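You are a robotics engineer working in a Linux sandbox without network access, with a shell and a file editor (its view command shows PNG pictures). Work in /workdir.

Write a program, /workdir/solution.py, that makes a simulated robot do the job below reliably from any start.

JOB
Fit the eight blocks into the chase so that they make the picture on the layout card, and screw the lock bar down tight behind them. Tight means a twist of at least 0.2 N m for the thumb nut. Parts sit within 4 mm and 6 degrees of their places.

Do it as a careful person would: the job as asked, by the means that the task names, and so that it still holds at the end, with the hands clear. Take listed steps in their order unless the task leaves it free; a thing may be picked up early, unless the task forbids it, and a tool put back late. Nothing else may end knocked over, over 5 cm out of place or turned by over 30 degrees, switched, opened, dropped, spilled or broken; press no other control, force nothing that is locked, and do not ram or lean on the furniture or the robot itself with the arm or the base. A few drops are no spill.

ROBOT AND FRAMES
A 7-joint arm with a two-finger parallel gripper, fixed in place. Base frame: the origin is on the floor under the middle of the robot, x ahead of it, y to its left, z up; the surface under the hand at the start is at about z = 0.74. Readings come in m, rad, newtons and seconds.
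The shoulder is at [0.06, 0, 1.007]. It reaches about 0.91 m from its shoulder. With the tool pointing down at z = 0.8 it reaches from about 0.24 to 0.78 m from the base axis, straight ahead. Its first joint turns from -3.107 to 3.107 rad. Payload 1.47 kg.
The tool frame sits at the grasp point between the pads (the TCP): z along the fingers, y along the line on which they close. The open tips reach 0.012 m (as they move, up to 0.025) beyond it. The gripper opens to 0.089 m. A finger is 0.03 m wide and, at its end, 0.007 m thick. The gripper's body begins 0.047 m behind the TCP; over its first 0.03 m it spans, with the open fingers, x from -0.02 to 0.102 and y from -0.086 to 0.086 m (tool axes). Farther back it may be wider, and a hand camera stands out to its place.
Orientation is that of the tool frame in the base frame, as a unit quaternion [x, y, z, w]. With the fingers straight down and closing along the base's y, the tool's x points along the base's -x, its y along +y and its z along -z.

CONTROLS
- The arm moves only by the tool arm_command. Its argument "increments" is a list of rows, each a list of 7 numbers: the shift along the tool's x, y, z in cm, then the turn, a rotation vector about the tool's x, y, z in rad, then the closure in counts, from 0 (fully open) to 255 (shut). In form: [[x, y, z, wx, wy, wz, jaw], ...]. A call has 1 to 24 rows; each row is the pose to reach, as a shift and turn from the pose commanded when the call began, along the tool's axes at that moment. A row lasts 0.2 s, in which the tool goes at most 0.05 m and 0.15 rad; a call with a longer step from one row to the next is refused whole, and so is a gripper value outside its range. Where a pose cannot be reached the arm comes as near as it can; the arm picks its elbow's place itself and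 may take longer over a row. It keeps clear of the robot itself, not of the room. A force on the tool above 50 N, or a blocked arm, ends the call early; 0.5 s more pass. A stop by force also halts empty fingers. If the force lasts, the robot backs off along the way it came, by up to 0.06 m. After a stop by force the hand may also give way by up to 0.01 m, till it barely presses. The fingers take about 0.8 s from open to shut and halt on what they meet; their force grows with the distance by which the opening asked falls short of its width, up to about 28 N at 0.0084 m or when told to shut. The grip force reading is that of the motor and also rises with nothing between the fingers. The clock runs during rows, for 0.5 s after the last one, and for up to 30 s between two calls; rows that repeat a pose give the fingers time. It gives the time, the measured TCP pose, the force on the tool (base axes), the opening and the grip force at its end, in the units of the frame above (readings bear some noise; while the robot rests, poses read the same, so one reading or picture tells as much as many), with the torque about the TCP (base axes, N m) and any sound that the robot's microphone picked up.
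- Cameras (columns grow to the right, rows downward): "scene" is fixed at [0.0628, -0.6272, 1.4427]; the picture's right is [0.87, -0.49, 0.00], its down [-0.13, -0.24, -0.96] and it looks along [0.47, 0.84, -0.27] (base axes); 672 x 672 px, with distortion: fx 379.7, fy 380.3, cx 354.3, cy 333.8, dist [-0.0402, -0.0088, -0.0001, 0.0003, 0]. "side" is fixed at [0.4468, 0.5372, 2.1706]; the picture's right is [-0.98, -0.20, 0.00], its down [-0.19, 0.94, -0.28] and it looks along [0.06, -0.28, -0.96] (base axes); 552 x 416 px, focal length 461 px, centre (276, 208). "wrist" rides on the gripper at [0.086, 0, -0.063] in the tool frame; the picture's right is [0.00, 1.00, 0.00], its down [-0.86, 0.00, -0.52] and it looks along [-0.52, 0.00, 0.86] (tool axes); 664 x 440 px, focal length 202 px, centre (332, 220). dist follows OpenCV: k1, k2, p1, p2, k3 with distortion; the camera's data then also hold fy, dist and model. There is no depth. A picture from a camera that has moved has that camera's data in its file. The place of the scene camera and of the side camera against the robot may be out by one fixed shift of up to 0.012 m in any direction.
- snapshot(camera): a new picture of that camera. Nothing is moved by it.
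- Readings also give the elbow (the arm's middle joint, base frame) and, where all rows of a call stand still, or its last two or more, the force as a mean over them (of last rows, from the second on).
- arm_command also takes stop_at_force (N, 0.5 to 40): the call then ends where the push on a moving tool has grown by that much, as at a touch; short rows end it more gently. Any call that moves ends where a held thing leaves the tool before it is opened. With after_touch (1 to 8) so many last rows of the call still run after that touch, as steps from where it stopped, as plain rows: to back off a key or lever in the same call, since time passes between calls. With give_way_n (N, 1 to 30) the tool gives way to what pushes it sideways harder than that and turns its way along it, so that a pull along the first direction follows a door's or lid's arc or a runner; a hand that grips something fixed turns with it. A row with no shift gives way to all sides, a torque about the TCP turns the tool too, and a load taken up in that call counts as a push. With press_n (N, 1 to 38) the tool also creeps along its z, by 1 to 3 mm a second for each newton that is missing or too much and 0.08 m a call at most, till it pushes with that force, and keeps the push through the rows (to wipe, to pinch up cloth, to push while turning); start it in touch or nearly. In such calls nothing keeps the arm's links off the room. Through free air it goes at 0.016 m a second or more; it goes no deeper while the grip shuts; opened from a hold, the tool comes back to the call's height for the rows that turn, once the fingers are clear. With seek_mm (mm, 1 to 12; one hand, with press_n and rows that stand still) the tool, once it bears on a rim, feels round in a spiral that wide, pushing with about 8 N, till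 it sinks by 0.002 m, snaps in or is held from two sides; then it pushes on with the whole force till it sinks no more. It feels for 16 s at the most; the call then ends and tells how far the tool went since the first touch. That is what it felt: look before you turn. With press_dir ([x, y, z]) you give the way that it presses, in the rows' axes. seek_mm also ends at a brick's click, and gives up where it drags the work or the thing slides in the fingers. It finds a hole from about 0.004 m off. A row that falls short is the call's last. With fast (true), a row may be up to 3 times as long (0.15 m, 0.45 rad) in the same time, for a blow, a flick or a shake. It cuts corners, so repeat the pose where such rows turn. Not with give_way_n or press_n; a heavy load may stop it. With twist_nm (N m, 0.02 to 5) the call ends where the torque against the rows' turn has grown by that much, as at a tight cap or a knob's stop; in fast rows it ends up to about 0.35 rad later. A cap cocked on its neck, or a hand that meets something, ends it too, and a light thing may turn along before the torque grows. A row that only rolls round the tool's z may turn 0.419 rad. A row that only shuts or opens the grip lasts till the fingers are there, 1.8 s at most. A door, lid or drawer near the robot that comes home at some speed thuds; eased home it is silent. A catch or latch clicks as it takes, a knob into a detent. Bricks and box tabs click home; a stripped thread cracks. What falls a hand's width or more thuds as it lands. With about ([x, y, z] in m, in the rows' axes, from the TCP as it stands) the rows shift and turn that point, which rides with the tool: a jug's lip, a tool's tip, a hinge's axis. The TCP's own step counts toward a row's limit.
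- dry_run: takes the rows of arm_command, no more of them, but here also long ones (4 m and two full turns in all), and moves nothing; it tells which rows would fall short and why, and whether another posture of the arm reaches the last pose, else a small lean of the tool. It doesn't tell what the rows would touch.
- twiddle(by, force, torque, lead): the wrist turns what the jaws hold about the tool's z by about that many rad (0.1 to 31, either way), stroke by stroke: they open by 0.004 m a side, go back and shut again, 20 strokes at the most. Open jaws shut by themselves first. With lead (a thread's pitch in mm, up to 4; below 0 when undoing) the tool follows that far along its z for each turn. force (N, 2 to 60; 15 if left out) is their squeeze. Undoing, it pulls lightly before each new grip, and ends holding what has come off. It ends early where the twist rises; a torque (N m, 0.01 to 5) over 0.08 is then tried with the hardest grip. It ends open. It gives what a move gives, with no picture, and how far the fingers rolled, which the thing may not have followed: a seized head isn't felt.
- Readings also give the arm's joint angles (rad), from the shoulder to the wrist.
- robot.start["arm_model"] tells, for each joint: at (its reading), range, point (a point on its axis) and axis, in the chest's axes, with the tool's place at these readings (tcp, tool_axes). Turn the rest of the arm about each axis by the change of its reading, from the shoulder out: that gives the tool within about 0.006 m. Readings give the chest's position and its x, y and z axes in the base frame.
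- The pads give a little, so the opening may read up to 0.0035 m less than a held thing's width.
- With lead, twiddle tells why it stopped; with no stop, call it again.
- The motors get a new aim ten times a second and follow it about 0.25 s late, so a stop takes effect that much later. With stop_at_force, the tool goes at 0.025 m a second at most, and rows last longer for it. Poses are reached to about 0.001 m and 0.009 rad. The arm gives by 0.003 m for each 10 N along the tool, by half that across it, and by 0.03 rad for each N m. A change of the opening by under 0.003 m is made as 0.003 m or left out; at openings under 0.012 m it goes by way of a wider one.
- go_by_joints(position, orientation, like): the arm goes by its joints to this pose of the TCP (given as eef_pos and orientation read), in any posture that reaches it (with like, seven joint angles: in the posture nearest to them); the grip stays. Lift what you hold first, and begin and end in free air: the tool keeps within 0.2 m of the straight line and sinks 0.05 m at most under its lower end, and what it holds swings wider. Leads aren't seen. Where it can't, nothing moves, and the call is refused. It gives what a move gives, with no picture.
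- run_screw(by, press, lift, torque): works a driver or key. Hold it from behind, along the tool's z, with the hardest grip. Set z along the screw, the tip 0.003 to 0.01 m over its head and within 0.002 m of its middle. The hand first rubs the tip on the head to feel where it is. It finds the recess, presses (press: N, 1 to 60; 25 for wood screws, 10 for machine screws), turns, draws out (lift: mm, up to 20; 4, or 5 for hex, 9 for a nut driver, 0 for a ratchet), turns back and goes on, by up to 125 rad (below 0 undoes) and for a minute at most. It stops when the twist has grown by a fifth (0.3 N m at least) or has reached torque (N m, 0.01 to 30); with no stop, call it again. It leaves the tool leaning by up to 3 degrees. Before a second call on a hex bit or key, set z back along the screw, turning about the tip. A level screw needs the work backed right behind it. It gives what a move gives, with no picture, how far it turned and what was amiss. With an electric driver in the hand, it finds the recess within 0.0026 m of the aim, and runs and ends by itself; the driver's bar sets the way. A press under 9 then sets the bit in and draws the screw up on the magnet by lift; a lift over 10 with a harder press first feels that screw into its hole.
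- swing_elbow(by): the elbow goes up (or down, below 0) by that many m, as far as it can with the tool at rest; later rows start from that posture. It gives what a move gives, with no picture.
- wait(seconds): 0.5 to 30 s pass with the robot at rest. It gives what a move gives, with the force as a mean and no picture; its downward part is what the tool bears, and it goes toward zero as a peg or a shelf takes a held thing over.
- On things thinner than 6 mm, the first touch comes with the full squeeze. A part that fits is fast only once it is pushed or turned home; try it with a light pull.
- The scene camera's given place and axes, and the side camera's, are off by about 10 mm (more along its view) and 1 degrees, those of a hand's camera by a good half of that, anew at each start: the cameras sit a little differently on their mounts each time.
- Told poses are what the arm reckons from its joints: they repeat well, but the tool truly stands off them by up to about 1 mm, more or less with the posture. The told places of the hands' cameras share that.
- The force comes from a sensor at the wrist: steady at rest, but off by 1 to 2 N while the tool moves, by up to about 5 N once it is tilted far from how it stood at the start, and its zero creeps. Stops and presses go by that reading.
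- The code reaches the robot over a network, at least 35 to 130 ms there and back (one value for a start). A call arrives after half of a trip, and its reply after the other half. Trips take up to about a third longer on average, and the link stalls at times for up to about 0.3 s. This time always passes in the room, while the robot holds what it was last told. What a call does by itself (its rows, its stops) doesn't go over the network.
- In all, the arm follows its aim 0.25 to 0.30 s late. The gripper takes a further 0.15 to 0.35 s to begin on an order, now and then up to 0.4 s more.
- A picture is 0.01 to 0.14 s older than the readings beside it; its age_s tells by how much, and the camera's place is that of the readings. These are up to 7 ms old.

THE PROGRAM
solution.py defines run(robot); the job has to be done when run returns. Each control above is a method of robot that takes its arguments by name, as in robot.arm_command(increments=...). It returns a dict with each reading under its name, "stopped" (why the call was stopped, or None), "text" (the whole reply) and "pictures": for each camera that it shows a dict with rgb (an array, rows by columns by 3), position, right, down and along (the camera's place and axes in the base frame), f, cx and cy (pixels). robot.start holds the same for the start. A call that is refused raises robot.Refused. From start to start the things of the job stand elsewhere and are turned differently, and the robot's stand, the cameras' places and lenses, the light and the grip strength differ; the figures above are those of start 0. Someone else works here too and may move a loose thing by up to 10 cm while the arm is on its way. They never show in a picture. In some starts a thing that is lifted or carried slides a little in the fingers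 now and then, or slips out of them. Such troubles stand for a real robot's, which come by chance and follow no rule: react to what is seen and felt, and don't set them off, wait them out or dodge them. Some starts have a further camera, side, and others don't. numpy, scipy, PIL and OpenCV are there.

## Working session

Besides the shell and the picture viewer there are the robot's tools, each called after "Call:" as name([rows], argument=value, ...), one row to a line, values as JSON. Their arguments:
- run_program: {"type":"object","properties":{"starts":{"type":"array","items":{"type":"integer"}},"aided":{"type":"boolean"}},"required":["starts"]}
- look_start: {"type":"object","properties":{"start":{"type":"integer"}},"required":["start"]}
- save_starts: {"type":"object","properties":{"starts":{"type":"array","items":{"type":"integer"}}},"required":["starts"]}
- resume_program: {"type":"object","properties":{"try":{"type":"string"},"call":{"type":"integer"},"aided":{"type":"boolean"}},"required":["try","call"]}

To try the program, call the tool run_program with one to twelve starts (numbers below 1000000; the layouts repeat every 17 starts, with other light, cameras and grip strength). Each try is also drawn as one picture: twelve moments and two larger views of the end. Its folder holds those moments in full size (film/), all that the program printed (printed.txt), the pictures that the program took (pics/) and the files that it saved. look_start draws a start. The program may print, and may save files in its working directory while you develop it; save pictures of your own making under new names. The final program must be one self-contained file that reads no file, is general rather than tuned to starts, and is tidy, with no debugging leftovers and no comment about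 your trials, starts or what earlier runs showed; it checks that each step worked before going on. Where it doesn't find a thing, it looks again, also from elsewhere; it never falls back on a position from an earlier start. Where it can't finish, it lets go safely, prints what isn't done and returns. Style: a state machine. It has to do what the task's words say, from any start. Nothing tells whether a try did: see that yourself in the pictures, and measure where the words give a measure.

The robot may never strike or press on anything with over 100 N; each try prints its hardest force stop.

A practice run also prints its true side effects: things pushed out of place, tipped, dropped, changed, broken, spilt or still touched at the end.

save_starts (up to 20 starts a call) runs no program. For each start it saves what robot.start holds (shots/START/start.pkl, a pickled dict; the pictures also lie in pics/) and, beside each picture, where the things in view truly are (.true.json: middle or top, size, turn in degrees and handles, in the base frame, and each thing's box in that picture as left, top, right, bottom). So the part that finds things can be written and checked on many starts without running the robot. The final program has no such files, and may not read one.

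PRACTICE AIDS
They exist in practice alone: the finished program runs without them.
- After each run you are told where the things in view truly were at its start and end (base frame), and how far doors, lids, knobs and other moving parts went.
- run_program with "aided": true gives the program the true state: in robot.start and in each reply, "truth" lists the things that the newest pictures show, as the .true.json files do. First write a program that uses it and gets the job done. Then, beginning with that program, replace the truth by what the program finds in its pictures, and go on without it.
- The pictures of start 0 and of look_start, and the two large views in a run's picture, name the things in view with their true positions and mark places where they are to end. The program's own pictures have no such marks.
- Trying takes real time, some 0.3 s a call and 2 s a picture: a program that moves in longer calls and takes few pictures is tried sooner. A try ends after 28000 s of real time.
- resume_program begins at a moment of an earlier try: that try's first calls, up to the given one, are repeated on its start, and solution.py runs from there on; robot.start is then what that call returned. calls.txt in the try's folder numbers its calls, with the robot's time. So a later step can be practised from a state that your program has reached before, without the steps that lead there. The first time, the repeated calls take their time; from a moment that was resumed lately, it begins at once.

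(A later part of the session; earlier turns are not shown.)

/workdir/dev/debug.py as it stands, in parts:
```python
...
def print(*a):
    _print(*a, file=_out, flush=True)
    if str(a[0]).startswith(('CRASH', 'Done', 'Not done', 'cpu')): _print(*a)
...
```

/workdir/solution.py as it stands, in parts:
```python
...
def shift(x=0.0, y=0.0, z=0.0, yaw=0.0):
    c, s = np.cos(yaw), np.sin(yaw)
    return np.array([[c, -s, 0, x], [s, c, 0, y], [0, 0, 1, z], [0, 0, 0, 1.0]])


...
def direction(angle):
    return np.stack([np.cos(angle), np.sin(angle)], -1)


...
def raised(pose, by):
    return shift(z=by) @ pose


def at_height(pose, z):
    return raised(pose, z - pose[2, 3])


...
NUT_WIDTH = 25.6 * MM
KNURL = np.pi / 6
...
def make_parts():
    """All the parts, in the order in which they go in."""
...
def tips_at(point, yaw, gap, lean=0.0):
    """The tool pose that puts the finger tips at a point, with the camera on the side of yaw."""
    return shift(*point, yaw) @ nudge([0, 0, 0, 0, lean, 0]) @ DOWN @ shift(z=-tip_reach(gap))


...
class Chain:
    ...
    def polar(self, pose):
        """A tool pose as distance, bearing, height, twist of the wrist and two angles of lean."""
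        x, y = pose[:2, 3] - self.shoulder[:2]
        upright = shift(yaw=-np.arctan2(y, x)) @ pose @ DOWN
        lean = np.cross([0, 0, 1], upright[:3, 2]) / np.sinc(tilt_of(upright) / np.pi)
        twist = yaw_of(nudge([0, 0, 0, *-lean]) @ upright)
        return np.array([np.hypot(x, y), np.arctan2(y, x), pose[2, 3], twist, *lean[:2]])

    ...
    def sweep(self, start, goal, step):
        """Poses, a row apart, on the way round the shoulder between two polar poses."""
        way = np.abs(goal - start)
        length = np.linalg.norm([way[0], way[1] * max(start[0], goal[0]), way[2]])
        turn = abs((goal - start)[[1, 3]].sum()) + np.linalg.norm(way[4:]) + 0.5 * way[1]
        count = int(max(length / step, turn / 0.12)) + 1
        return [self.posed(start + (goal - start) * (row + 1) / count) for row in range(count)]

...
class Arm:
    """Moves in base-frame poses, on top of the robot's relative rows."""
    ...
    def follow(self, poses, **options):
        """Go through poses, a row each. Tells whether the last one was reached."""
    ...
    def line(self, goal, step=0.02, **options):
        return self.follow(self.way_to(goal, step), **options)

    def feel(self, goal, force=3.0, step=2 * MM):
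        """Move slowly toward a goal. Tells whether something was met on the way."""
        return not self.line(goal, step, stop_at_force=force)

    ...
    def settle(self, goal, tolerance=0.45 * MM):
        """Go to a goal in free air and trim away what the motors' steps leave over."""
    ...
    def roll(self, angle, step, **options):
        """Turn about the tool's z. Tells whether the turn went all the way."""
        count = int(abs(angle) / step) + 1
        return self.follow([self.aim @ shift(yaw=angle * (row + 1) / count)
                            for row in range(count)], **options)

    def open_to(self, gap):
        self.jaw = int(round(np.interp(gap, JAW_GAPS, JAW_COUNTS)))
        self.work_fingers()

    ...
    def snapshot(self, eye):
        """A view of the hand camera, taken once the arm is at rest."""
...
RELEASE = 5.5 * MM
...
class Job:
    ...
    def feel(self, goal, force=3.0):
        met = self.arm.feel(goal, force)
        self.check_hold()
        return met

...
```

Call:
resume_program(try="062_start420", call=962, aided=true)

```text
start 420: the program ran to its end; ended at 1350 s after 123 calls; force stops 0; side effects: none; picture: runs/065_start420/film.png
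truly, at the start (base frame, m): hook block middle [0.579, -0.031, 0.752], turned -49.0 degrees; large square block middle [0.199, 0.398, 0.752], turned 58.0 degrees; zigzag block middle [0.647, 0.195, 0.752], turned 57.0 degrees; branch block middle [0.247, 0.289, 0.752], turned -55.0 degrees; long block middle [0.324, 0.47, 0.752], turned -146.0 degrees; corner block middle [0.329, 0.376, 0.752], turned 134.0 degrees; short block middle [0.533, 0.092, 0.752], turned -133.0 degrees; small square block middle [0.693, 0.113, 0.752], turned -149.0 degrees; lock bar middle [0.674, -0.188, 0.757], turned -154.0 degrees; thumb nut middle [0.385, 0.154, 0.751], turned 35.0 degrees; thumb nut middle [0.481, 0.358, 0.751], turned -16.0 degrees
truly, at the end (base frame, m): hook block middle [0.485, 0.244, 0.762], turned -51.0 degrees; large square block middle [0.527, 0.194, 0.762], turned -50.0 degrees; zigzag block middle [0.465, 0.227, 0.762], turned -51.0 degrees; branch block middle [0.479, 0.171, 0.762], turned -50.0 degrees; long block middle [0.435, 0.204, 0.762], turned -51.0 degrees; corner block middle [0.467, 0.145, 0.762], turned -50.0 degrees; short block middle [0.407, 0.198, 0.762], turned -51.0 degrees; small square block middle [0.433, 0.167, 0.762], turned -51.0 degrees; lock bar middle [0.536, 0.253, 0.767], turned -51.0 degrees; thumb nut middle [0.512, 0.29, 0.773], turned -81.0 degrees; thumb nut middle [0.568, 0.222, 0.773], turned 175.0 degrees; layout card middle [0.719, 0.465, 0.873], turned -58.0 degrees
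NUT {'name': 'thumb nut', 'centre': [0.512, 0.29, 0.773], 'size': [0.026, 0.026, 0.023], 'yaw': -80.0, 'tilt': 0, 'foot_top_z': [0.762, 0.785]}
0.01 Nm hand -65.2 nut -80.0; 0.13 Nm hand -66.3 nut -80.0; 0.23 Nm hand -68.2 nut -80.0; 0.12 Nm hand -70.0 nut -80.0; 0.20 Nm hand -71.4 nut -80.0; 0.20 Nm hand -73.4 nut -81.0; 0.14 Nm hand -75.2 nut -81.0; 0.15 Nm hand -76.9 nut -81.0; 0.16 Nm hand -78.6 nut -81.0; 0.04 Nm hand -80.6 nut -81.0; 0.00 Nm hand -82.1 nut -81.0; 0.08 Nm hand -84.0 nut -81.0; -0.03 Nm hand -85.7 nut -81.0; 0.05 Nm hand -87.2 nut -81.0; 0.00 Nm hand -89.0 nut -81.0; -0.07 Nm hand -90.8 nut -81.0
NUT {'name': 'thumb nut', 'centre': [0.568, 0.222, 0.773], 'size': [0.026, 0.026, 0.023], 'yaw': 176.0, 'tilt': 0, 'foot_top_z': [0.762, 0.785]}
0.01 Nm hand -65.4 nut 176.0; 0.07 Nm hand -66.7 nut 176.0; 0.05 Nm hand -68.2 nut 176.0; -0.01 Nm hand -70.0 nut 176.0; 0.01 Nm hand -72.0 nut 176.0; -0.08 Nm hand -73.7 nut 176.0; -0.07 Nm hand -75.5 nut 176.0; 0.05 Nm hand -76.9 nut 176.0; 0.07 Nm hand -78.7 nut 176.0; 0.13 Nm hand -80.2 nut 176.0; 0.12 Nm hand -81.7 nut 176.0; 0.22 Nm hand -83.5 nut 176.0; 0.07 Nm hand -85.6 nut 176.0; 0.08 Nm hand -87.2 nut 176.0; 0.16 Nm hand -88.9 nut 176.0; 0.07 Nm hand -90.9 nut 175.0
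```

```bash
cd /workdir && cat > dev/gauge2.py <<'E'

# ---- practice: measure the twist that each seated nut holds
def run(robot):
    robot.start["pictures"] = robot.snapshot(camera="wrist")["pictures"]
    arm = Arm(robot); ch = arm.chain
    def nuts():
        return [t for t in robot.snapshot(camera="wrist")["truth"] if "nut" in t["name"]]
    truth = robot.snapshot(camera="wrist")["truth"]
    yaw = np.radians(next(t["yaw"] for t in truth if t["name"] == "lock bar"))
    for nut in nuts():
        c = np.array(nut["centre"])
        tool = tips_at([c[0], c[1], 0.778], yaw - 0.1, NUT_WIDTH)
        arm.open_to(NUT_WIDTH + RELEASE)
        back = shift(*(-0.08 * direction(yaw + np.pi / 2)))
        arm.follow(ch.sweep(ch.polar(arm.aim), ch.polar(at_height(back @ tool, arm.aim[2, 3])), 0.02)); arm.line(raised(back @ tool, 0.04))
        arm.line(raised(tool, 0.04)); arm.feel(tool, 4.0)
        out = []
        for k in range(6):
            arm.settle(tool @ shift(yaw=k * KNURL / 6)); m0 = arm.twist; arm.open_to(0); m = []
            for _ in range(4):
                arm.roll(0.025, 0.05); m.append(arm.twist - m0)
            t = min(nuts(), key=lambda t: np.linalg.norm(np.array(t["centre"]) - c))
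            out.append("%.2f Nm, nut turned %.0f" % (max(m), nut["yaw"] - t["yaw"]))
            arm.open_to(NUT_WIDTH + RELEASE)
        print("; ".join(out))
        arm.line(raised(arm.aim, 0.04))
E
cat src/*.py dev/gauge2.py > solution.py
```

```text
(no output)
```

Call:
resume_program(try="062_start420", call=962, aided=true)

```text
start 420: the program ran to its end; ended at 1362 s after 122 calls; force stops 0; side effects: none; picture: runs/066_start420/film.png
truly, at the start (base frame, m): hook block middle [0.579, -0.031, 0.752], turned -49.0 degrees; large square block middle [0.199, 0.398, 0.752], turned 58.0 degrees; zigzag block middle [0.647, 0.195, 0.752], turned 57.0 degrees; branch block middle [0.247, 0.289, 0.752], turned -55.0 degrees; long block middle [0.324, 0.47, 0.752], turned -146.0 degrees; corner block middle [0.329, 0.376, 0.752], turned 134.0 degrees; short block middle [0.533, 0.092, 0.752], turned -133.0 degrees; small square block middle [0.693, 0.113, 0.752], turned -149.0 degrees; lock bar middle [0.674, -0.188, 0.757], turned -154.0 degrees; thumb nut middle [0.385, 0.154, 0.751], turned 35.0 degrees; thumb nut middle [0.481, 0.358, 0.751], turned -16.0 degrees
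truly, at the end (base frame, m): hook block middle [0.485, 0.244, 0.762], turned -51.0 degrees; large square block middle [0.527, 0.194, 0.762], turned -50.0 degrees; zigzag block middle [0.465, 0.227, 0.762], turned -51.0 degrees; branch block middle [0.479, 0.171, 0.762], turned -50.0 degrees; long block middle [0.435, 0.204, 0.762], turned -51.0 degrees; corner block middle [0.467, 0.145, 0.762], turned -50.0 degrees; short block middle [0.407, 0.198, 0.762], turned -51.0 degrees; small square block middle [0.433, 0.167, 0.762], turned -51.0 degrees; lock bar middle [0.536, 0.253, 0.767], turned -51.0 degrees; thumb nut middle [0.512, 0.29, 0.773], turned -81.0 degrees; thumb nut middle [0.568, 0.222, 0.773], turned 175.0 degrees; layout card middle [0.719, 0.465, 0.873], turned -58.0 degrees
0.08 Nm, nut turned 0; 0.24 Nm, nut turned 0; 0.29 Nm, nut turned 0; 0.21 Nm, nut turned 1; 0.19 Nm, nut turned 1; 0.13 Nm, nut turned 1
0.18 Nm, nut turned 0; 0.15 Nm, nut turned 0; 0.11 Nm, nut turned 0; 0.05 Nm, nut turned 0; 0.21 Nm, nut turned 0; 0.30 Nm, nut turned 1
```

Call:
resume_program(try="062_start416", call=1148, aided=true)

```text
start 416: the program ran to its end; ended at 1628 s after 124 calls; force stops 0; side effects: none; picture: runs/067_start416/film.png
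truly, at the start (base frame, m): hook block middle [0.643, -0.048, 0.752], turned 16.0 degrees; large square block middle [0.257, 0.404, 0.752], turned 118.0 degrees; zigzag block middle [0.736, 0.16, 0.752], turned 55.0 degrees; branch block middle [0.382, 0.367, 0.752], turned -155.0 degrees; long block middle [0.466, 0.426, 0.752], turned -156.0 degrees; corner block middle [0.567, 0.446, 0.752], turned 128.0 degrees; short block middle [0.65, 0.12, 0.752], turned 9.0 degrees; small square block middle [0.718, 0.034, 0.752], turned 128.0 degrees; lock bar middle [0.76, -0.112, 0.757], turned 105.0 degrees; thumb nut middle [0.654, 0.429, 0.751], turned 27.0 degrees; thumb nut middle [0.666, 0.33, 0.751], turned 52.0 degrees
truly, at the end (base frame, m): hook block middle [0.565, 0.257, 0.762], turned -55.0 degrees; large square block middle [0.602, 0.204, 0.762], turned -55.0 degrees; zigzag block middle [0.544, 0.242, 0.762], turned -55.0 degrees; branch block middle [0.552, 0.185, 0.762], turned -55.0 degrees; long block middle [0.512, 0.221, 0.762], turned -55.0 degrees; corner block middle [0.539, 0.16, 0.762], turned -55.0 degrees; short block middle [0.483, 0.217, 0.762], turned -55.0 degrees; small square block middle [0.505, 0.185, 0.762], turned -55.0 degrees; lock bar middle [0.616, 0.262, 0.767], turned -56.0 degrees; thumb nut middle [0.596, 0.301, 0.773], turned -36.0 degrees; thumb nut middle [0.646, 0.228, 0.773], turned -177.0 degrees; layout card middle [0.793, 0.467, 0.873], turned -58.0 degrees
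0.17 Nm, nut turned 0; 0.13 Nm, nut turned 0; 0.08 Nm, nut turned 0; 0.22 Nm, nut turned 0; 0.32 Nm, nut turned 1; 0.23 Nm, nut turned 1
0.08 Nm, nut turned 0; 0.20 Nm, nut turned 0; 0.30 Nm, nut turned 0; 0.23 Nm, nut turned 1; 0.16 Nm, nut turned 1; 0.14 Nm, nut turned 1
```

Call:
resume_program(try="062_start414", call=1239, aided=true)

```text
start 414: the program ran to its end; ended at 1881 s after 118 calls; force stops 0; side effects: none; picture: runs/068_start414/film.png
truly, at the start (base frame, m): hook block middle [0.567, 0.07, 0.752], turned 89.0 degrees; large square block middle [0.16, 0.534, 0.752], turned 51.0 degrees; zigzag block middle [0.531, 0.27, 0.752], turned 46.0 degrees; branch block middle [0.205, 0.434, 0.752], turned -29.0 degrees; long block middle [0.311, 0.629, 0.752], turned 134.0 degrees; corner block middle [0.348, 0.473, 0.752], turned 156.0 degrees; short block middle [0.423, 0.137, 0.752], turned 134.0 degrees; small square block middle [0.648, 0.137, 0.752], turned 64.0 degrees; lock bar middle [0.704, -0.015, 0.757], turned 106.0 degrees; thumb nut middle [0.197, 0.629, 0.751], turned 51.0 degrees; thumb nut middle [0.24, 0.774, 0.751], turned 172.0 degrees; layout card middle [0.565, 0.554, 0.873], turned -55.0 degrees
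truly, at the end (base frame, m): hook block middle [0.438, 0.405, 0.762], turned -50.0 degrees; large square block middle [0.481, 0.356, 0.762], turned -50.0 degrees; zigzag block middle [0.419, 0.388, 0.762], turned -50.0 degrees; branch block middle [0.433, 0.332, 0.762], turned -50.0 degrees; long block middle [0.389, 0.365, 0.762], turned -50.0 degrees; corner block middle [0.421, 0.306, 0.762], turned -50.0 degrees; short block middle [0.361, 0.358, 0.762], turned -50.0 degrees; small square block middle [0.385, 0.329, 0.762], turned -50.0 degrees; lock bar middle [0.49, 0.414, 0.767], turned -50.0 degrees; thumb nut middle [0.522, 0.384, 0.773], turned 84.0 degrees; thumb nut middle [0.465, 0.451, 0.773], turned 58.0 degrees; layout card middle [0.565, 0.554, 0.873], turned -55.0 degrees
0.23 Nm, nut turned 1; 0.18 Nm, nut turned 1; 0.14 Nm, nut turned 1; 0.10 Nm, nut turned 1; 0.15 Nm, nut turned 1; 0.29 Nm, nut turned 1
0.18 Nm, nut turned 0; 0.15 Nm, nut turned 0; 0.11 Nm, nut turned 0; 0.16 Nm, nut turned 0; 0.30 Nm, nut turned 0; 0.25 Nm, nut turned 1
```

```bash
cd /workdir && cp dev/final_v23.py solution.py && md5sum solution.py
```

```text
f024f06db2b57ce04b003426b32004c8  solution.py
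```

Call:
run_program(starts=[424,425,426,427,428,429,430,431,432,433,434,435])

```text
start 424: the program ran to its end; ended at 1330 s after 961 calls; force stops 0; side effects: none; picture: runs/069_start424/film.png
truly, at the start (base frame, m): hook block middle [0.526, 0.082, 0.752], turned 120.0 degrees; large square block middle [0.12, 0.481, 0.752], turned 56.0 degrees; zigzag block middle [0.525, 0.245, 0.752], turned 86.0 degrees; branch block middle [0.187, 0.369, 0.752], turned -2.0 degrees; long block middle [0.138, 0.591, 0.752], turned -101.0 degrees; corner block middle [0.278, 0.449, 0.752], turned -58.0 degrees; short block middle [0.439, 0.196, 0.752], turned -115.0 degrees; small square block middle [0.466, 0.139, 0.752], turned 68.0 degrees; lock bar middle [0.778, 0.115, 0.757], turned 159.0 degrees; thumb nut middle [0.005, 0.715, 0.751], turned -119.0 degrees; thumb nut middle [0.23, 0.645, 0.751], turned -119.0 degrees
truly, at the end (base frame, m): hook block middle [0.374, 0.386, 0.762], turned -38.0 degrees; large square block middle [0.425, 0.347, 0.762], turned -38.0 degrees; zigzag block middle [0.358, 0.367, 0.762], turned -38.0 degrees; branch block middle [0.383, 0.315, 0.762], turned -38.0 degrees; long block middle [0.333, 0.337, 0.762], turned -38.0 degrees; corner block middle [0.377, 0.287, 0.762], turned -38.0 degrees; short block middle [0.307, 0.325, 0.762], turned -38.0 degrees; small square block middle [0.338, 0.301, 0.762], turned -38.0 degrees; lock bar middle [0.422, 0.407, 0.767], turned -38.0 degrees; thumb nut middle [0.39, 0.438, 0.773], turned 92.0 degrees; thumb nut middle [0.46, 0.383, 0.773], turned -43.0 degrees; layout card middle [0.508, 0.509, 0.873], turned -38.0 degrees
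Trouble: the large square block slipped out of the fingers
Trouble: the right thumb nut slipped out of the fingers
Done: the forme is locked up.

start 425: the program ran to its end; ended at 1435 s after 989 calls; force stops 0; side effects: none; picture: runs/069_start425/film.png
truly, at the start (base frame, m): hook block middle [0.611, 0.019, 0.752], turned 33.0 degrees; large square block middle [0.249, 0.435, 0.752], turned 43.0 degrees; zigzag block middle [0.636, 0.189, 0.752], turned 7.0 degrees; branch block middle [0.318, 0.321, 0.752], turned 92.0 degrees; long block middle [0.334, 0.568, 0.752], turned 135.0 degrees; corner block middle [0.396, 0.442, 0.752], turned 124.0 degrees; short block middle [0.593, 0.106, 0.752], turned -62.0 degrees; small square block middle [0.736, 0.133, 0.752], turned -120.0 degrees; lock bar middle [0.819, -0.151, 0.757], turned 135.0 degrees; thumb nut middle [0.45, 0.557, 0.751], turned 94.0 degrees; thumb nut middle [0.23, 0.544, 0.751], turned 162.0 degrees
truly, at the end (base frame, m): hook block middle [0.526, 0.324, 0.762], turned -48.0 degrees; large square block middle [0.571, 0.277, 0.762], turned -48.0 degrees; zigzag block middle [0.507, 0.307, 0.762], turned -48.0 degrees; branch block middle [0.523, 0.251, 0.762], turned -48.0 degrees; long block middle [0.478, 0.282, 0.762], turned -48.0 degrees; corner block middle [0.513, 0.225, 0.762], turned -48.0 degrees; short block middle [0.45, 0.275, 0.762], turned -48.0 degrees; small square block middle [0.477, 0.245, 0.762], turned -48.0 degrees; lock bar middle [0.577, 0.337, 0.767], turned -48.0 degrees; thumb nut middle [0.61, 0.306, 0.773], turned -23.0 degrees; thumb nut middle [0.551, 0.372, 0.773], turned -129.0 degrees; layout card middle [0.733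, 0.392, 0.873], turned -54.0 degrees
Trouble: the long block slipped out of the fingers
Trouble: the branch block slipped out of the fingers
Trouble: the lock bar slipped out of the fingers
Trouble: the left thumb nut slipped out of the fingers
Done: the forme is locked up.

start 426: the program ran to its end; ended at 1285 s after 892 calls; force stops 0; side effects: none; picture: runs/069_start426/film.png
truly, at the start (base frame, m): hook block middle [0.398, -0.296, 0.752], turned 63.0 degrees; large square block middle [0.311, 0.391, 0.752], turned 50.0 degrees; zigzag block middle [0.509, -0.122, 0.752], turned -30.0 degrees; branch block middle [0.29, 0.179, 0.752], turned -107.0 degrees; long block middle [0.431, 0.35, 0.752], turned -164.0 degrees; corner block middle [0.425, 0.246, 0.752], turned 12.0 degrees; short block middle [0.407, -0.167, 0.752], turned 172.0 degrees; small square block middle [0.592, -0.233, 0.752], turned 138.0 degrees; lock bar middle [0.53, -0.41, 0.757], turned 139.0 degrees; thumb nut middle [0.354, 0.487, 0.751], turned 145.0 degrees; thumb nut middle [0.532, 0.48, 0.751], turned 77.0 degrees; layout card middle [0.75, 0.082, 0.873], turned -106.0 degrees
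truly, at the end (base frame, m): hook block middle [0.457, 0.085, 0.762], turned -86.0 degrees; large square block middle [0.462, 0.021, 0.762], turned -86.0 degrees; zigzag block middle [0.431, 0.083, 0.762], turned -86.0 degrees; branch block middle [0.41, 0.03, 0.762], turned -86.0 degrees; long block middle [0.393, 0.082, 0.762], turned -86.0 degrees; corner block middle [0.385, 0.015, 0.762], turned -86.0 degrees; short block middle [0.366, 0.093, 0.762], turned -86.0 degrees; small square block middle [0.369, 0.054, 0.762], turned -86.0 degrees; lock bar middle [0.505, 0.064, 0.767], turned -86.0 degrees; thumb nut middle [0.512, 0.02, 0.773], turned -6.0 degrees; thumb nut middle [0.506, 0.108, 0.773], turned 6.0 degrees; layout card middle [0.75, 0.082, 0.873], turned -106.0 degrees
Trouble: the hook block slipped out of the fingers
Trouble: the left thumb nut slipped out of the fingers
Done: the forme is locked up.

start 427: the program ran to its end; ended at 1307 s after 888 calls; force stops 0; side effects: none; picture: runs/069_start427/film.png
truly, at the start (base frame, m): hook block middle [0.574, 0.033, 0.752], turned -149.0 degrees; large square block middle [0.131, 0.481, 0.752], turned 44.0 degrees; zigzag block middle [0.599, 0.227, 0.752], turned 162.0 degrees; branch block middle [0.244, 0.365, 0.752], turned -46.0 degrees; long block middle [0.268, 0.563, 0.752], turned 8.0 degrees; corner block middle [0.335, 0.489, 0.752], turned 168.0 degrees; short block middle [0.496, 0.126, 0.752], turned -153.0 degrees; small square block middle [0.668, 0.15, 0.752], turned 52.0 degrees; lock bar middle [0.733, 0.069, 0.757], turned 124.0 degrees; thumb nut middle [0.348, 0.393, 0.751], turned 13.0 degrees; thumb nut middle [0.357, 0.6, 0.751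], turned -168.0 degrees; layout card middle [0.641, 0.455, 0.873], turned -39.0 degrees
truly, at the end (base frame, m): hook block middle [0.419, 0.335, 0.762], turned -44.0 degrees; large square block middle [0.466, 0.29, 0.762], turned -45.0 degrees; zigzag block middle [0.401, 0.317, 0.762], turned -44.0 degrees; branch block middle [0.421, 0.262, 0.762], turned -44.0 degrees; long block middle [0.374, 0.29, 0.762], turned -44.0 degrees; corner block middle [0.412, 0.235, 0.762], turned -44.0 degrees; short block middle [0.346, 0.281, 0.762], turned -44.0 degrees; small square block middle [0.374, 0.254, 0.762], turned -44.0 degrees; lock bar middle [0.469, 0.35, 0.767], turned -45.0 degrees; thumb nut middle [0.504, 0.322, 0.773], turned 179.0 degrees; thumb nut middle [0.441, 0.384, 0.773], turned 80.0 degrees; layout card middle [0.641, 0.455, 0.873], turned -39.0 degrees
Trouble: the corner block slipped out of the fingers
Trouble: the lock bar slipped out of the fingers
Done: the forme is locked up.

start 428: the program ran to its end; ended at 1141 s after 838 calls; force stops 0; side effects: none; picture: runs/069_start428/film.png
truly, at the start (base frame, m): hook block middle [0.458, 0.152, 0.752], turned 10.0 degrees; large square block middle [-0.031, 0.513, 0.752], turned 64.0 degrees; zigzag block middle [0.482, 0.41, 0.752], turned 24.0 degrees; branch block middle [0.162, 0.419, 0.752], turned -126.0 degrees; long block middle [0.084, 0.586, 0.752], turned -86.0 degrees; corner block middle [0.106, 0.479, 0.752], turned 111.0 degrees; short block middle [0.298, 0.209, 0.752], turned -135.0 degrees; small square block middle [0.357, 0.189, 0.752], turned 3.0 degrees; lock bar middle [0.674, 0.109, 0.757], turned 174.0 degrees; thumb nut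 middle [0.17, 0.664, 0.751], turned 139.0 degrees; thumb nut middle [-0.006, 0.627, 0.751], turned 1.0 degrees; layout card middle [0.584, 0.549, 0.873], turned -42.0 degrees
truly, at the end (base frame, m): hook block middle [0.308, 0.419, 0.762], turned -44.0 degrees; large square block middle [0.355, 0.373, 0.762], turned -44.0 degrees; zigzag block middle [0.29, 0.4, 0.762], turned -44.0 degrees; branch block middle [0.31, 0.346, 0.762], turned -44.0 degrees; long block middle [0.263, 0.374, 0.762], turned -44.0 degrees; corner block middle [0.301, 0.318, 0.762], turned -44.0 degrees; short block middle [0.236, 0.365, 0.762], turned -44.0 degrees; small square block middle [0.264, 0.337, 0.762], turned -44.0 degrees; lock bar middle [0.358, 0.434, 0.767], turned -45.0 degrees; thumb nut middle [0.393, 0.406, 0.773], turned 1.0 degrees; thumb nut middle [0.33, 0.468, 0.773], turned -154.0 degrees; layout card middle [0.584, 0.549, 0.873], turned -42.0 degrees
Done: the forme is locked up.

start 429: the program ran to its end; ended at 1119 s after 825 calls; force stops 0; side effects: none; picture: runs/069_start429/film.png
truly, at the start (base frame, m): hook block middle [0.597, 0.047, 0.752], turned 59.0 degrees; large square block middle [0.227, 0.489, 0.752], turned -143.0 degrees; zigzag block middle [0.704, 0.29, 0.752], turned 63.0 degrees; branch block middle [0.333, 0.322, 0.752], turned -66.0 degrees; long block middle [0.342, 0.533, 0.752], turned 40.0 degrees; corner block middle [0.414, 0.464, 0.752], turned -176.0 degrees; short block middle [0.483, 0.149, 0.752], turned 177.0 degrees; small square block middle [0.548, 0.183, 0.752], turned 11.0 degrees; lock bar middle [0.698, -0.015, 0.757], turned 56.0 degrees; thumb nut middle [0.179,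 0.674, 0.751], turned -132.0 degrees; thumb nut middle [0.303, 0.626, 0.751], turned -23.0 degrees
truly, at the end (base frame, m): hook block middle [0.494, 0.389, 0.762], turned -50.0 degrees; large square block middle [0.537, 0.34, 0.762], turned -50.0 degrees; zigzag block middle [0.474, 0.373, 0.762], turned -50.0 degrees; branch block middle [0.489, 0.317, 0.762], turned -49.0 degrees; long block middle [0.444, 0.349, 0.762], turned -50.0 degrees; corner block middle [0.478, 0.29, 0.762], turned -50.0 degrees; short block middle [0.416, 0.342, 0.762], turned -50.0 degrees; small square block middle [0.441, 0.313, 0.762], turned -50.0 degrees; lock bar middle [0.546, 0.399, 0.767], turned -50.0 degrees; thumb nut middle [0.577, 0.369, 0.773], turned 78.0 degrees; thumb nut middle [0.52, 0.436, 0.773], turned -148.0 degrees; layout card middle [0.629, 0.626, 0.873], turned -35.0 degrees
Done: the forme is locked up.

start 430: the program ran to its end; ended at 1204 s after 861 calls; force stops 0; side effects: none; picture: runs/069_start430/film.png
truly, at the start (base frame, m): hook block middle [0.547, -0.234, 0.752], turned 63.0 degrees; large square block middle [0.424, 0.438, 0.752], turned 25.0 degrees; zigzag block middle [0.672, -0.008, 0.752], turned 43.0 degrees; branch block middle [0.474, 0.262, 0.752], turned -86.0 degrees; long block middle [0.627, 0.417, 0.752], turned 164.0 degrees; corner block middle [0.68, 0.292, 0.752], turned 120.0 degrees; short block middle [0.477, -0.031, 0.752], turned 169.0 degrees; small square block middle [0.629, -0.145, 0.752], turned -177.0 degrees; lock bar middle [0.669, -0.319, 0.757], turned 37.0 degrees; thumb nut middle [0.553, 0.601, 0.751], turned 136.0 degrees; thumb nut middle [0.361, 0.42, 0.751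], turned -98.0 degrees
truly, at the end (base frame, m): hook block middle [0.587, 0.149, 0.762], turned -80.0 degrees; large square block middle [0.6, 0.085, 0.762], turned -80.0 degrees; zigzag block middle [0.562, 0.145, 0.762], turned -80.0 degrees; branch block middle [0.546, 0.089, 0.762], turned -79.0 degrees; long block middle [0.524, 0.139, 0.762], turned -80.0 degrees; corner block middle [0.524, 0.071, 0.762], turned -79.0 degrees; short block middle [0.497, 0.147, 0.762], turned -80.0 degrees; small square block middle [0.503, 0.109, 0.762], turned -80.0 degrees; lock bar middle [0.637, 0.132, 0.767], turned -80.0 degrees; thumb nut middle [0.633, 0.176, 0.773], turned 4.0 degrees; thumb nut middle [0.649, 0.09, 0.773], turned 114.0 degrees; layout card middle [0.871, 0.21, 0.873], turned -75.0 degrees
Trouble: the corner block slipped out of the fingers
Done: the forme is locked up.

start 431: the program ran to its end; ended at 1360 s after 932 calls; force stops 0; side effects: none; picture: runs/069_start431/film.png
truly, at the start (base frame, m): hook block middle [0.567, 0.07, 0.752], turned 89.0 degrees; large square block middle [0.16, 0.534, 0.752], turned 51.0 degrees; zigzag block middle [0.531, 0.27, 0.752], turned 46.0 degrees; branch block middle [0.205, 0.434, 0.752], turned -29.0 degrees; long block middle [0.311, 0.629, 0.752], turned 134.0 degrees; corner block middle [0.348, 0.473, 0.752], turned 156.0 degrees; short block middle [0.423, 0.137, 0.752], turned 134.0 degrees; small square block middle [0.648, 0.137, 0.752], turned 64.0 degrees; lock bar middle [0.704, -0.015, 0.757], turned 106.0 degrees; thumb nut middle [0.197, 0.629, 0.751], turned 51.0 degrees; thumb nut middle [0.24, 0.774, 0.751], turned 172.0 degrees; layout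 card middle [0.565, 0.554, 0.873], turned -55.0 degrees
truly, at the end (base frame, m): hook block middle [0.438, 0.405, 0.762], turned -50.0 degrees; large square block middle [0.481, 0.356, 0.762], turned -50.0 degrees; zigzag block middle [0.419, 0.389, 0.762], turned -50.0 degrees; branch block middle [0.432, 0.332, 0.762], turned -50.0 degrees; long block middle [0.388, 0.365, 0.762], turned -50.0 degrees; corner block middle [0.421, 0.306, 0.762], turned -50.0 degrees; short block middle [0.361, 0.358, 0.762], turned -50.0 degrees; small square block middle [0.385, 0.329, 0.762], turned -50.0 degrees; lock bar middle [0.49, 0.415, 0.767], turned -50.0 degrees; thumb nut middle [0.522, 0.384, 0.773], turned 82.0 degrees; thumb nut middle [0.465, 0.451, 0.773], turned 164.0 degrees; layout card middle [0.566, 0.554, 0.873], turned -55.0 degrees
Trouble: the left thumb nut slipped out of the fingers
Done: the forme is locked up.

start 432: the program ran to its end; ended at 1090 s after 748 calls; force stops 0; side effects: none; picture: runs/069_start432/film.png
truly, at the start (base frame, m): hook block middle [0.294, -0.481, 0.752], turned 46.0 degrees; large square block middle [0.414, 0.144, 0.752], turned -27.0 degrees; zigzag block middle [0.532, -0.379, 0.752], turned -37.0 degrees; branch block middle [0.349, 0.043, 0.752], turned -71.0 degrees; long block middle [0.514, 0.052, 0.752], turned 152.0 degrees; corner block middle [0.488, -0.043, 0.752], turned -71.0 degrees; short block middle [0.376, -0.36, 0.752], turned 152.0 degrees; small square block middle [0.408, -0.435, 0.752], turned -51.0 degrees; lock bar middle [0.348, -0.608, 0.757], turned 9.0 degrees; thumb nut middle [0.575, -0.173, 0.751], turned 42.0 degrees; thumb nut middle [0.589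, 0.335, 0.751], turned 60.0 degrees
truly, at the end (base frame, m): hook block middle [0.485, -0.157, 0.762], turned -97.0 degrees; large square block middle [0.479, -0.221, 0.762], turned -97.0 degrees; zigzag block middle [0.46, -0.153, 0.762], turned -97.0 degrees; branch block middle [0.428, -0.202, 0.762], turned -97.0 degrees; long block middle [0.421, -0.148, 0.762], turned -97.0 degrees; corner block middle [0.401, -0.212, 0.762], turned -97.0 degrees; short block middle [0.398, -0.132, 0.762], turned -97.0 degrees; small square block middle [0.393, -0.171, 0.762], turned -97.0 degrees; lock bar middle [0.528, -0.188, 0.767], turned -97.0 degrees; thumb nut middle [0.527, -0.232, 0.773], turned -62.0 degrees; thumb nut middle [0.537, -0.144, 0.773], turned -75.0 degrees; layout card middle [0.778, -0.285, 0.873], turned -114.0 degrees
Done: the forme is locked up.

start 433: the program ran to its end; ended at 1484 s after 1125 calls; force stops 0; side effects: none; picture: runs/069_start433/film.png
truly, at the start (base frame, m): hook block middle [0.643, -0.048, 0.752], turned 16.0 degrees; large square block middle [0.257, 0.404, 0.752], turned 118.0 degrees; zigzag block middle [0.736, 0.16, 0.752], turned 55.0 degrees; branch block middle [0.382, 0.367, 0.752], turned -155.0 degrees; long block middle [0.466, 0.426, 0.752], turned -156.0 degrees; corner block middle [0.567, 0.446, 0.752], turned 128.0 degrees; short block middle [0.65, 0.12, 0.752], turned 9.0 degrees; small square block middle [0.718, 0.034, 0.752], turned 128.0 degrees; lock bar middle [0.76, -0.112, 0.757], turned 105.0 degrees; thumb nut middle [0.654, 0.429, 0.751], turned 27.0 degrees; thumb nut middle [0.666, 0.33, 0.751], turned 52.0 degrees
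truly, at the end (base frame, m): hook block middle [0.565, 0.256, 0.762], turned -55.0 degrees; large square block middle [0.603, 0.204, 0.762], turned -55.0 degrees; zigzag block middle [0.544, 0.242, 0.762], turned -55.0 degrees; branch block middle [0.552, 0.185, 0.762], turned -55.0 degrees; long block middle [0.511, 0.221, 0.762], turned -55.0 degrees; corner block middle [0.539, 0.16, 0.762], turned -55.0 degrees; short block middle [0.483, 0.217, 0.762], turned -55.0 degrees; small square block middle [0.505, 0.185, 0.762], turned -55.0 degrees; lock bar middle [0.617, 0.262, 0.767], turned -55.0 degrees; thumb nut middle [0.596, 0.301, 0.773], turned -51.0 degrees; thumb nut middle [0.646, 0.228, 0.773], turned -39.0 degrees; layout card middle [0.793, 0.467, 0.873], turned -58.0 degrees
Done: the forme is locked up.

start 434: the program ran to its end; ended at 1265 s after 908 calls; force stops 0; side effects: none; picture: runs/069_start434/film.png
truly, at the start (base frame, m): hook block middle [0.636, 0.074, 0.752], turned 20.0 degrees; large square block middle [0.171, 0.435, 0.752], turned 148.0 degrees; zigzag block middle [0.631, 0.328, 0.752], turned 39.0 degrees; branch block middle [0.295, 0.417, 0.752], turned -74.0 degrees; long block middle [0.263, 0.61, 0.752], turned -103.0 degrees; corner block middle [0.378, 0.555, 0.752], turned 145.0 degrees; short block middle [0.453, 0.17, 0.752], turned -164.0 degrees; small square block middle [0.672, 0.191, 0.752], turned 81.0 degrees; lock bar middle [0.851, 0.071, 0.757], turned -103.0 degrees; thumb nut middle [0.461, 0.556, 0.751], turned 33.0 degrees; thumb nut middle [0.401, 0.713, 0.751], turned 8.0 degrees
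truly, at the end (base frame, m): hook block middle [0.462, 0.382, 0.762], turned -41.0 degrees; large square block middle [0.512, 0.339, 0.762], turned -41.0 degrees; zigzag block middle [0.445, 0.363, 0.762], turned -41.0 degrees; branch block middle [0.468, 0.309, 0.762], turned -41.0 degrees; long block middle [0.419, 0.334, 0.762], turned -41.0 degrees; corner block middle [0.461, 0.281, 0.762], turned -41.0 degrees; short block middle [0.392, 0.324, 0.762], turned -41.0 degrees; small square block middle [0.422, 0.298, 0.762], turned -41.0 degrees; lock bar middle [0.513, 0.399, 0.767], turned -41.0 degrees; thumb nut middle [0.482, 0.432, 0.773], turned -72.0 degrees; thumb nut middle [0.548, 0.374, 0.773], turned -100.0 degrees; layout card middle [0.738, 0.469, 0.873], turned -41.0 degrees
Done: the forme is locked up.

start 435: the program ran to its end; ended at 1031 s after 737 calls; force stops 0; side effects: none; picture: runs/069_start435/film.png
truly, at the start (base frame, m): hook block middle [0.389, -0.254, 0.752], turned 126.0 degrees; large square block middle [0.25, 0.27, 0.752], turned 17.0 degrees; zigzag block middle [0.547, -0.13, 0.752], turned 34.0 degrees; branch block middle [0.302, 0.187, 0.752], turned -105.0 degrees; long block middle [0.498, 0.301, 0.752], turned -157.0 degrees; corner block middle [0.48, 0.207, 0.752], turned 77.0 degrees; short block middle [0.311, -0.119, 0.752], turned 173.0 degrees; small square block middle [0.483, -0.201, 0.752], turned 62.0 degrees; lock bar middle [0.552, -0.337, 0.757], turned 15.0 degrees; thumb nut middle [0.622, 0.329, 0.751], turned 87.0 degrees; thumb nut middle [0.436, 0.435, 0.751], turned 94.0 degrees; layout card middle [0.743, 0.075, 0.873], turned -88.0 degrees
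truly, at the end (base frame, m): hook block middle [0.458, 0.061, 0.762], turned -76.0 degrees; large square block middle [0.474, -0.002, 0.762], turned -77.0 degrees; zigzag block middle [0.433, 0.055, 0.762], turned -76.0 degrees; branch block middle [0.42, -0.002, 0.762], turned -76.0 degrees; long block middle [0.395, 0.047, 0.762], turned -76.0 degrees; corner block middle [0.399, -0.02, 0.762], turned -76.0 degrees; short block middle [0.367, 0.053, 0.762], turned -76.0 degrees; small square block middle [0.377, 0.015, 0.762], turned -76.0 degrees; lock bar middle [0.509, 0.046, 0.767], turned -76.0 degrees; thumb nut middle [0.502, 0.091, 0.773], turned -30.0 degrees; thumb nut middle [0.523, 0.005, 0.773], turned -39.0 degrees; layout card middle [0.743, 0.075, 0.873], turned -88.0 degrees
Done: the forme is locked up.
```

```bash
cd /workdir && md5sum solution.py runs/069_start435/solution.py runs/062_start412/solution.py && grep -l slipped runs/062_*/printed.txt runs/069_*/printed.txt | wc -l && cat runs/062_*/printed.txt runs/069_*/printed.txt | grep -c slipped; grep -n -i "truth\|pickle\|open(\|debug\|trial\|practice\|todo" solution.py; awk 'length>100' solution.py; python - <<'E'
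import numpy as np, solution as S
names=['hook','large square','zigzag','branch','long','corner','short','small square','lock bar']
D={424:(-38,"374 386 425 347 358 367 383 315 333 337 377 287 307 325 338 301 422 407 390 438 460 383"),
425:(-48,"526 324 571 277 507 307 523 251 478 282 513 225 450 275 477 245 577 337 610 306 551 372"),
426:(-86,"457 85 462 21 431 83 410 30 393 82 385 15 366 93 369 54 505 64 512 20 506 108"),
427:(-44,"419 335 466 290 401 317 421 262 374 290 412 235 346 281 374 254 469 350 504 322 441 384"),
428:(-44,"308 419 355 373 290 400 310 346 263 374 301 318 236 365 264 337 358 434 393 406 330 468"),
429:(-50,"494 389 537 340 474 373 489 317 444 349 478 290 416 342 441 313 546 399 577 369 520 436"),
430:(-80,"587 149 600 85 562 145 546 89 524 139 524 71 497 147 503 109 637 132 633 176 649 90"),
431:(-50,"438 405 481 356 419 389 432 332 388 365 421 306 361 358 385 329 490 415 522 384 465 451"),
432:(-97,"485 -157 479 -221 460 -153 428 -202 421 -148 401 -212 398 -132 393 -171 528 -188 527 -232 537 -144"),
433:(-55,"565 256 603 204 544 242 552 185 511 221 539 160 483 217 505 185 617 262 596 301 646 228"),
434:(-41,"462 382 512 339 445 363 468 309 419 334 461 281 392 324 422 298 513 399 482 432 548 374"),
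435:(-76,"458 61 474 -2 433 55 420 -2 395 47 399 -20 367 53 377 15 509 46 502 91 523 5")}
P={p.name.replace(' block',''):p for p in S.make_parts()}
for k,(y,v) in D.items():
    a=np.array(v.split(),float).reshape(-1,2); R=S.shift(yaw=np.radians(y))[:2,:2]; o=a[9:].mean(0)-R@[0,153.2]
    off=np.array([(a[i]-o)@R-(P[n].home[:2,3]+(P[n].boxes[:,:2].max((0,2))+P[n].boxes[:,:2].min((0,2)))/2)*1e3 for i,n in enumerate(names)])
    print(k,'%.1f mm'%np.linalg.norm(off,axis=1).max(),end='; ')
E
```

```text
f024f06db2b57ce04b003426b32004c8  solution.py
f024f06db2b57ce04b003426b32004c8  runs/069_start435/solution.py
f024f06db2b57ce04b003426b32004c8  runs/062_start412/solution.py
13
28
424 1.8 mm; 425 1.5 mm; 426 2.1 mm; 427 2.2 mm; 428 1.8 mm; 429 2.1 mm; 430 2.1 mm; 431 2.0 mm; 432 1.6 mm; 433 1.8 mm; 434 2.0 mm; 435 1.6 mm; 
```

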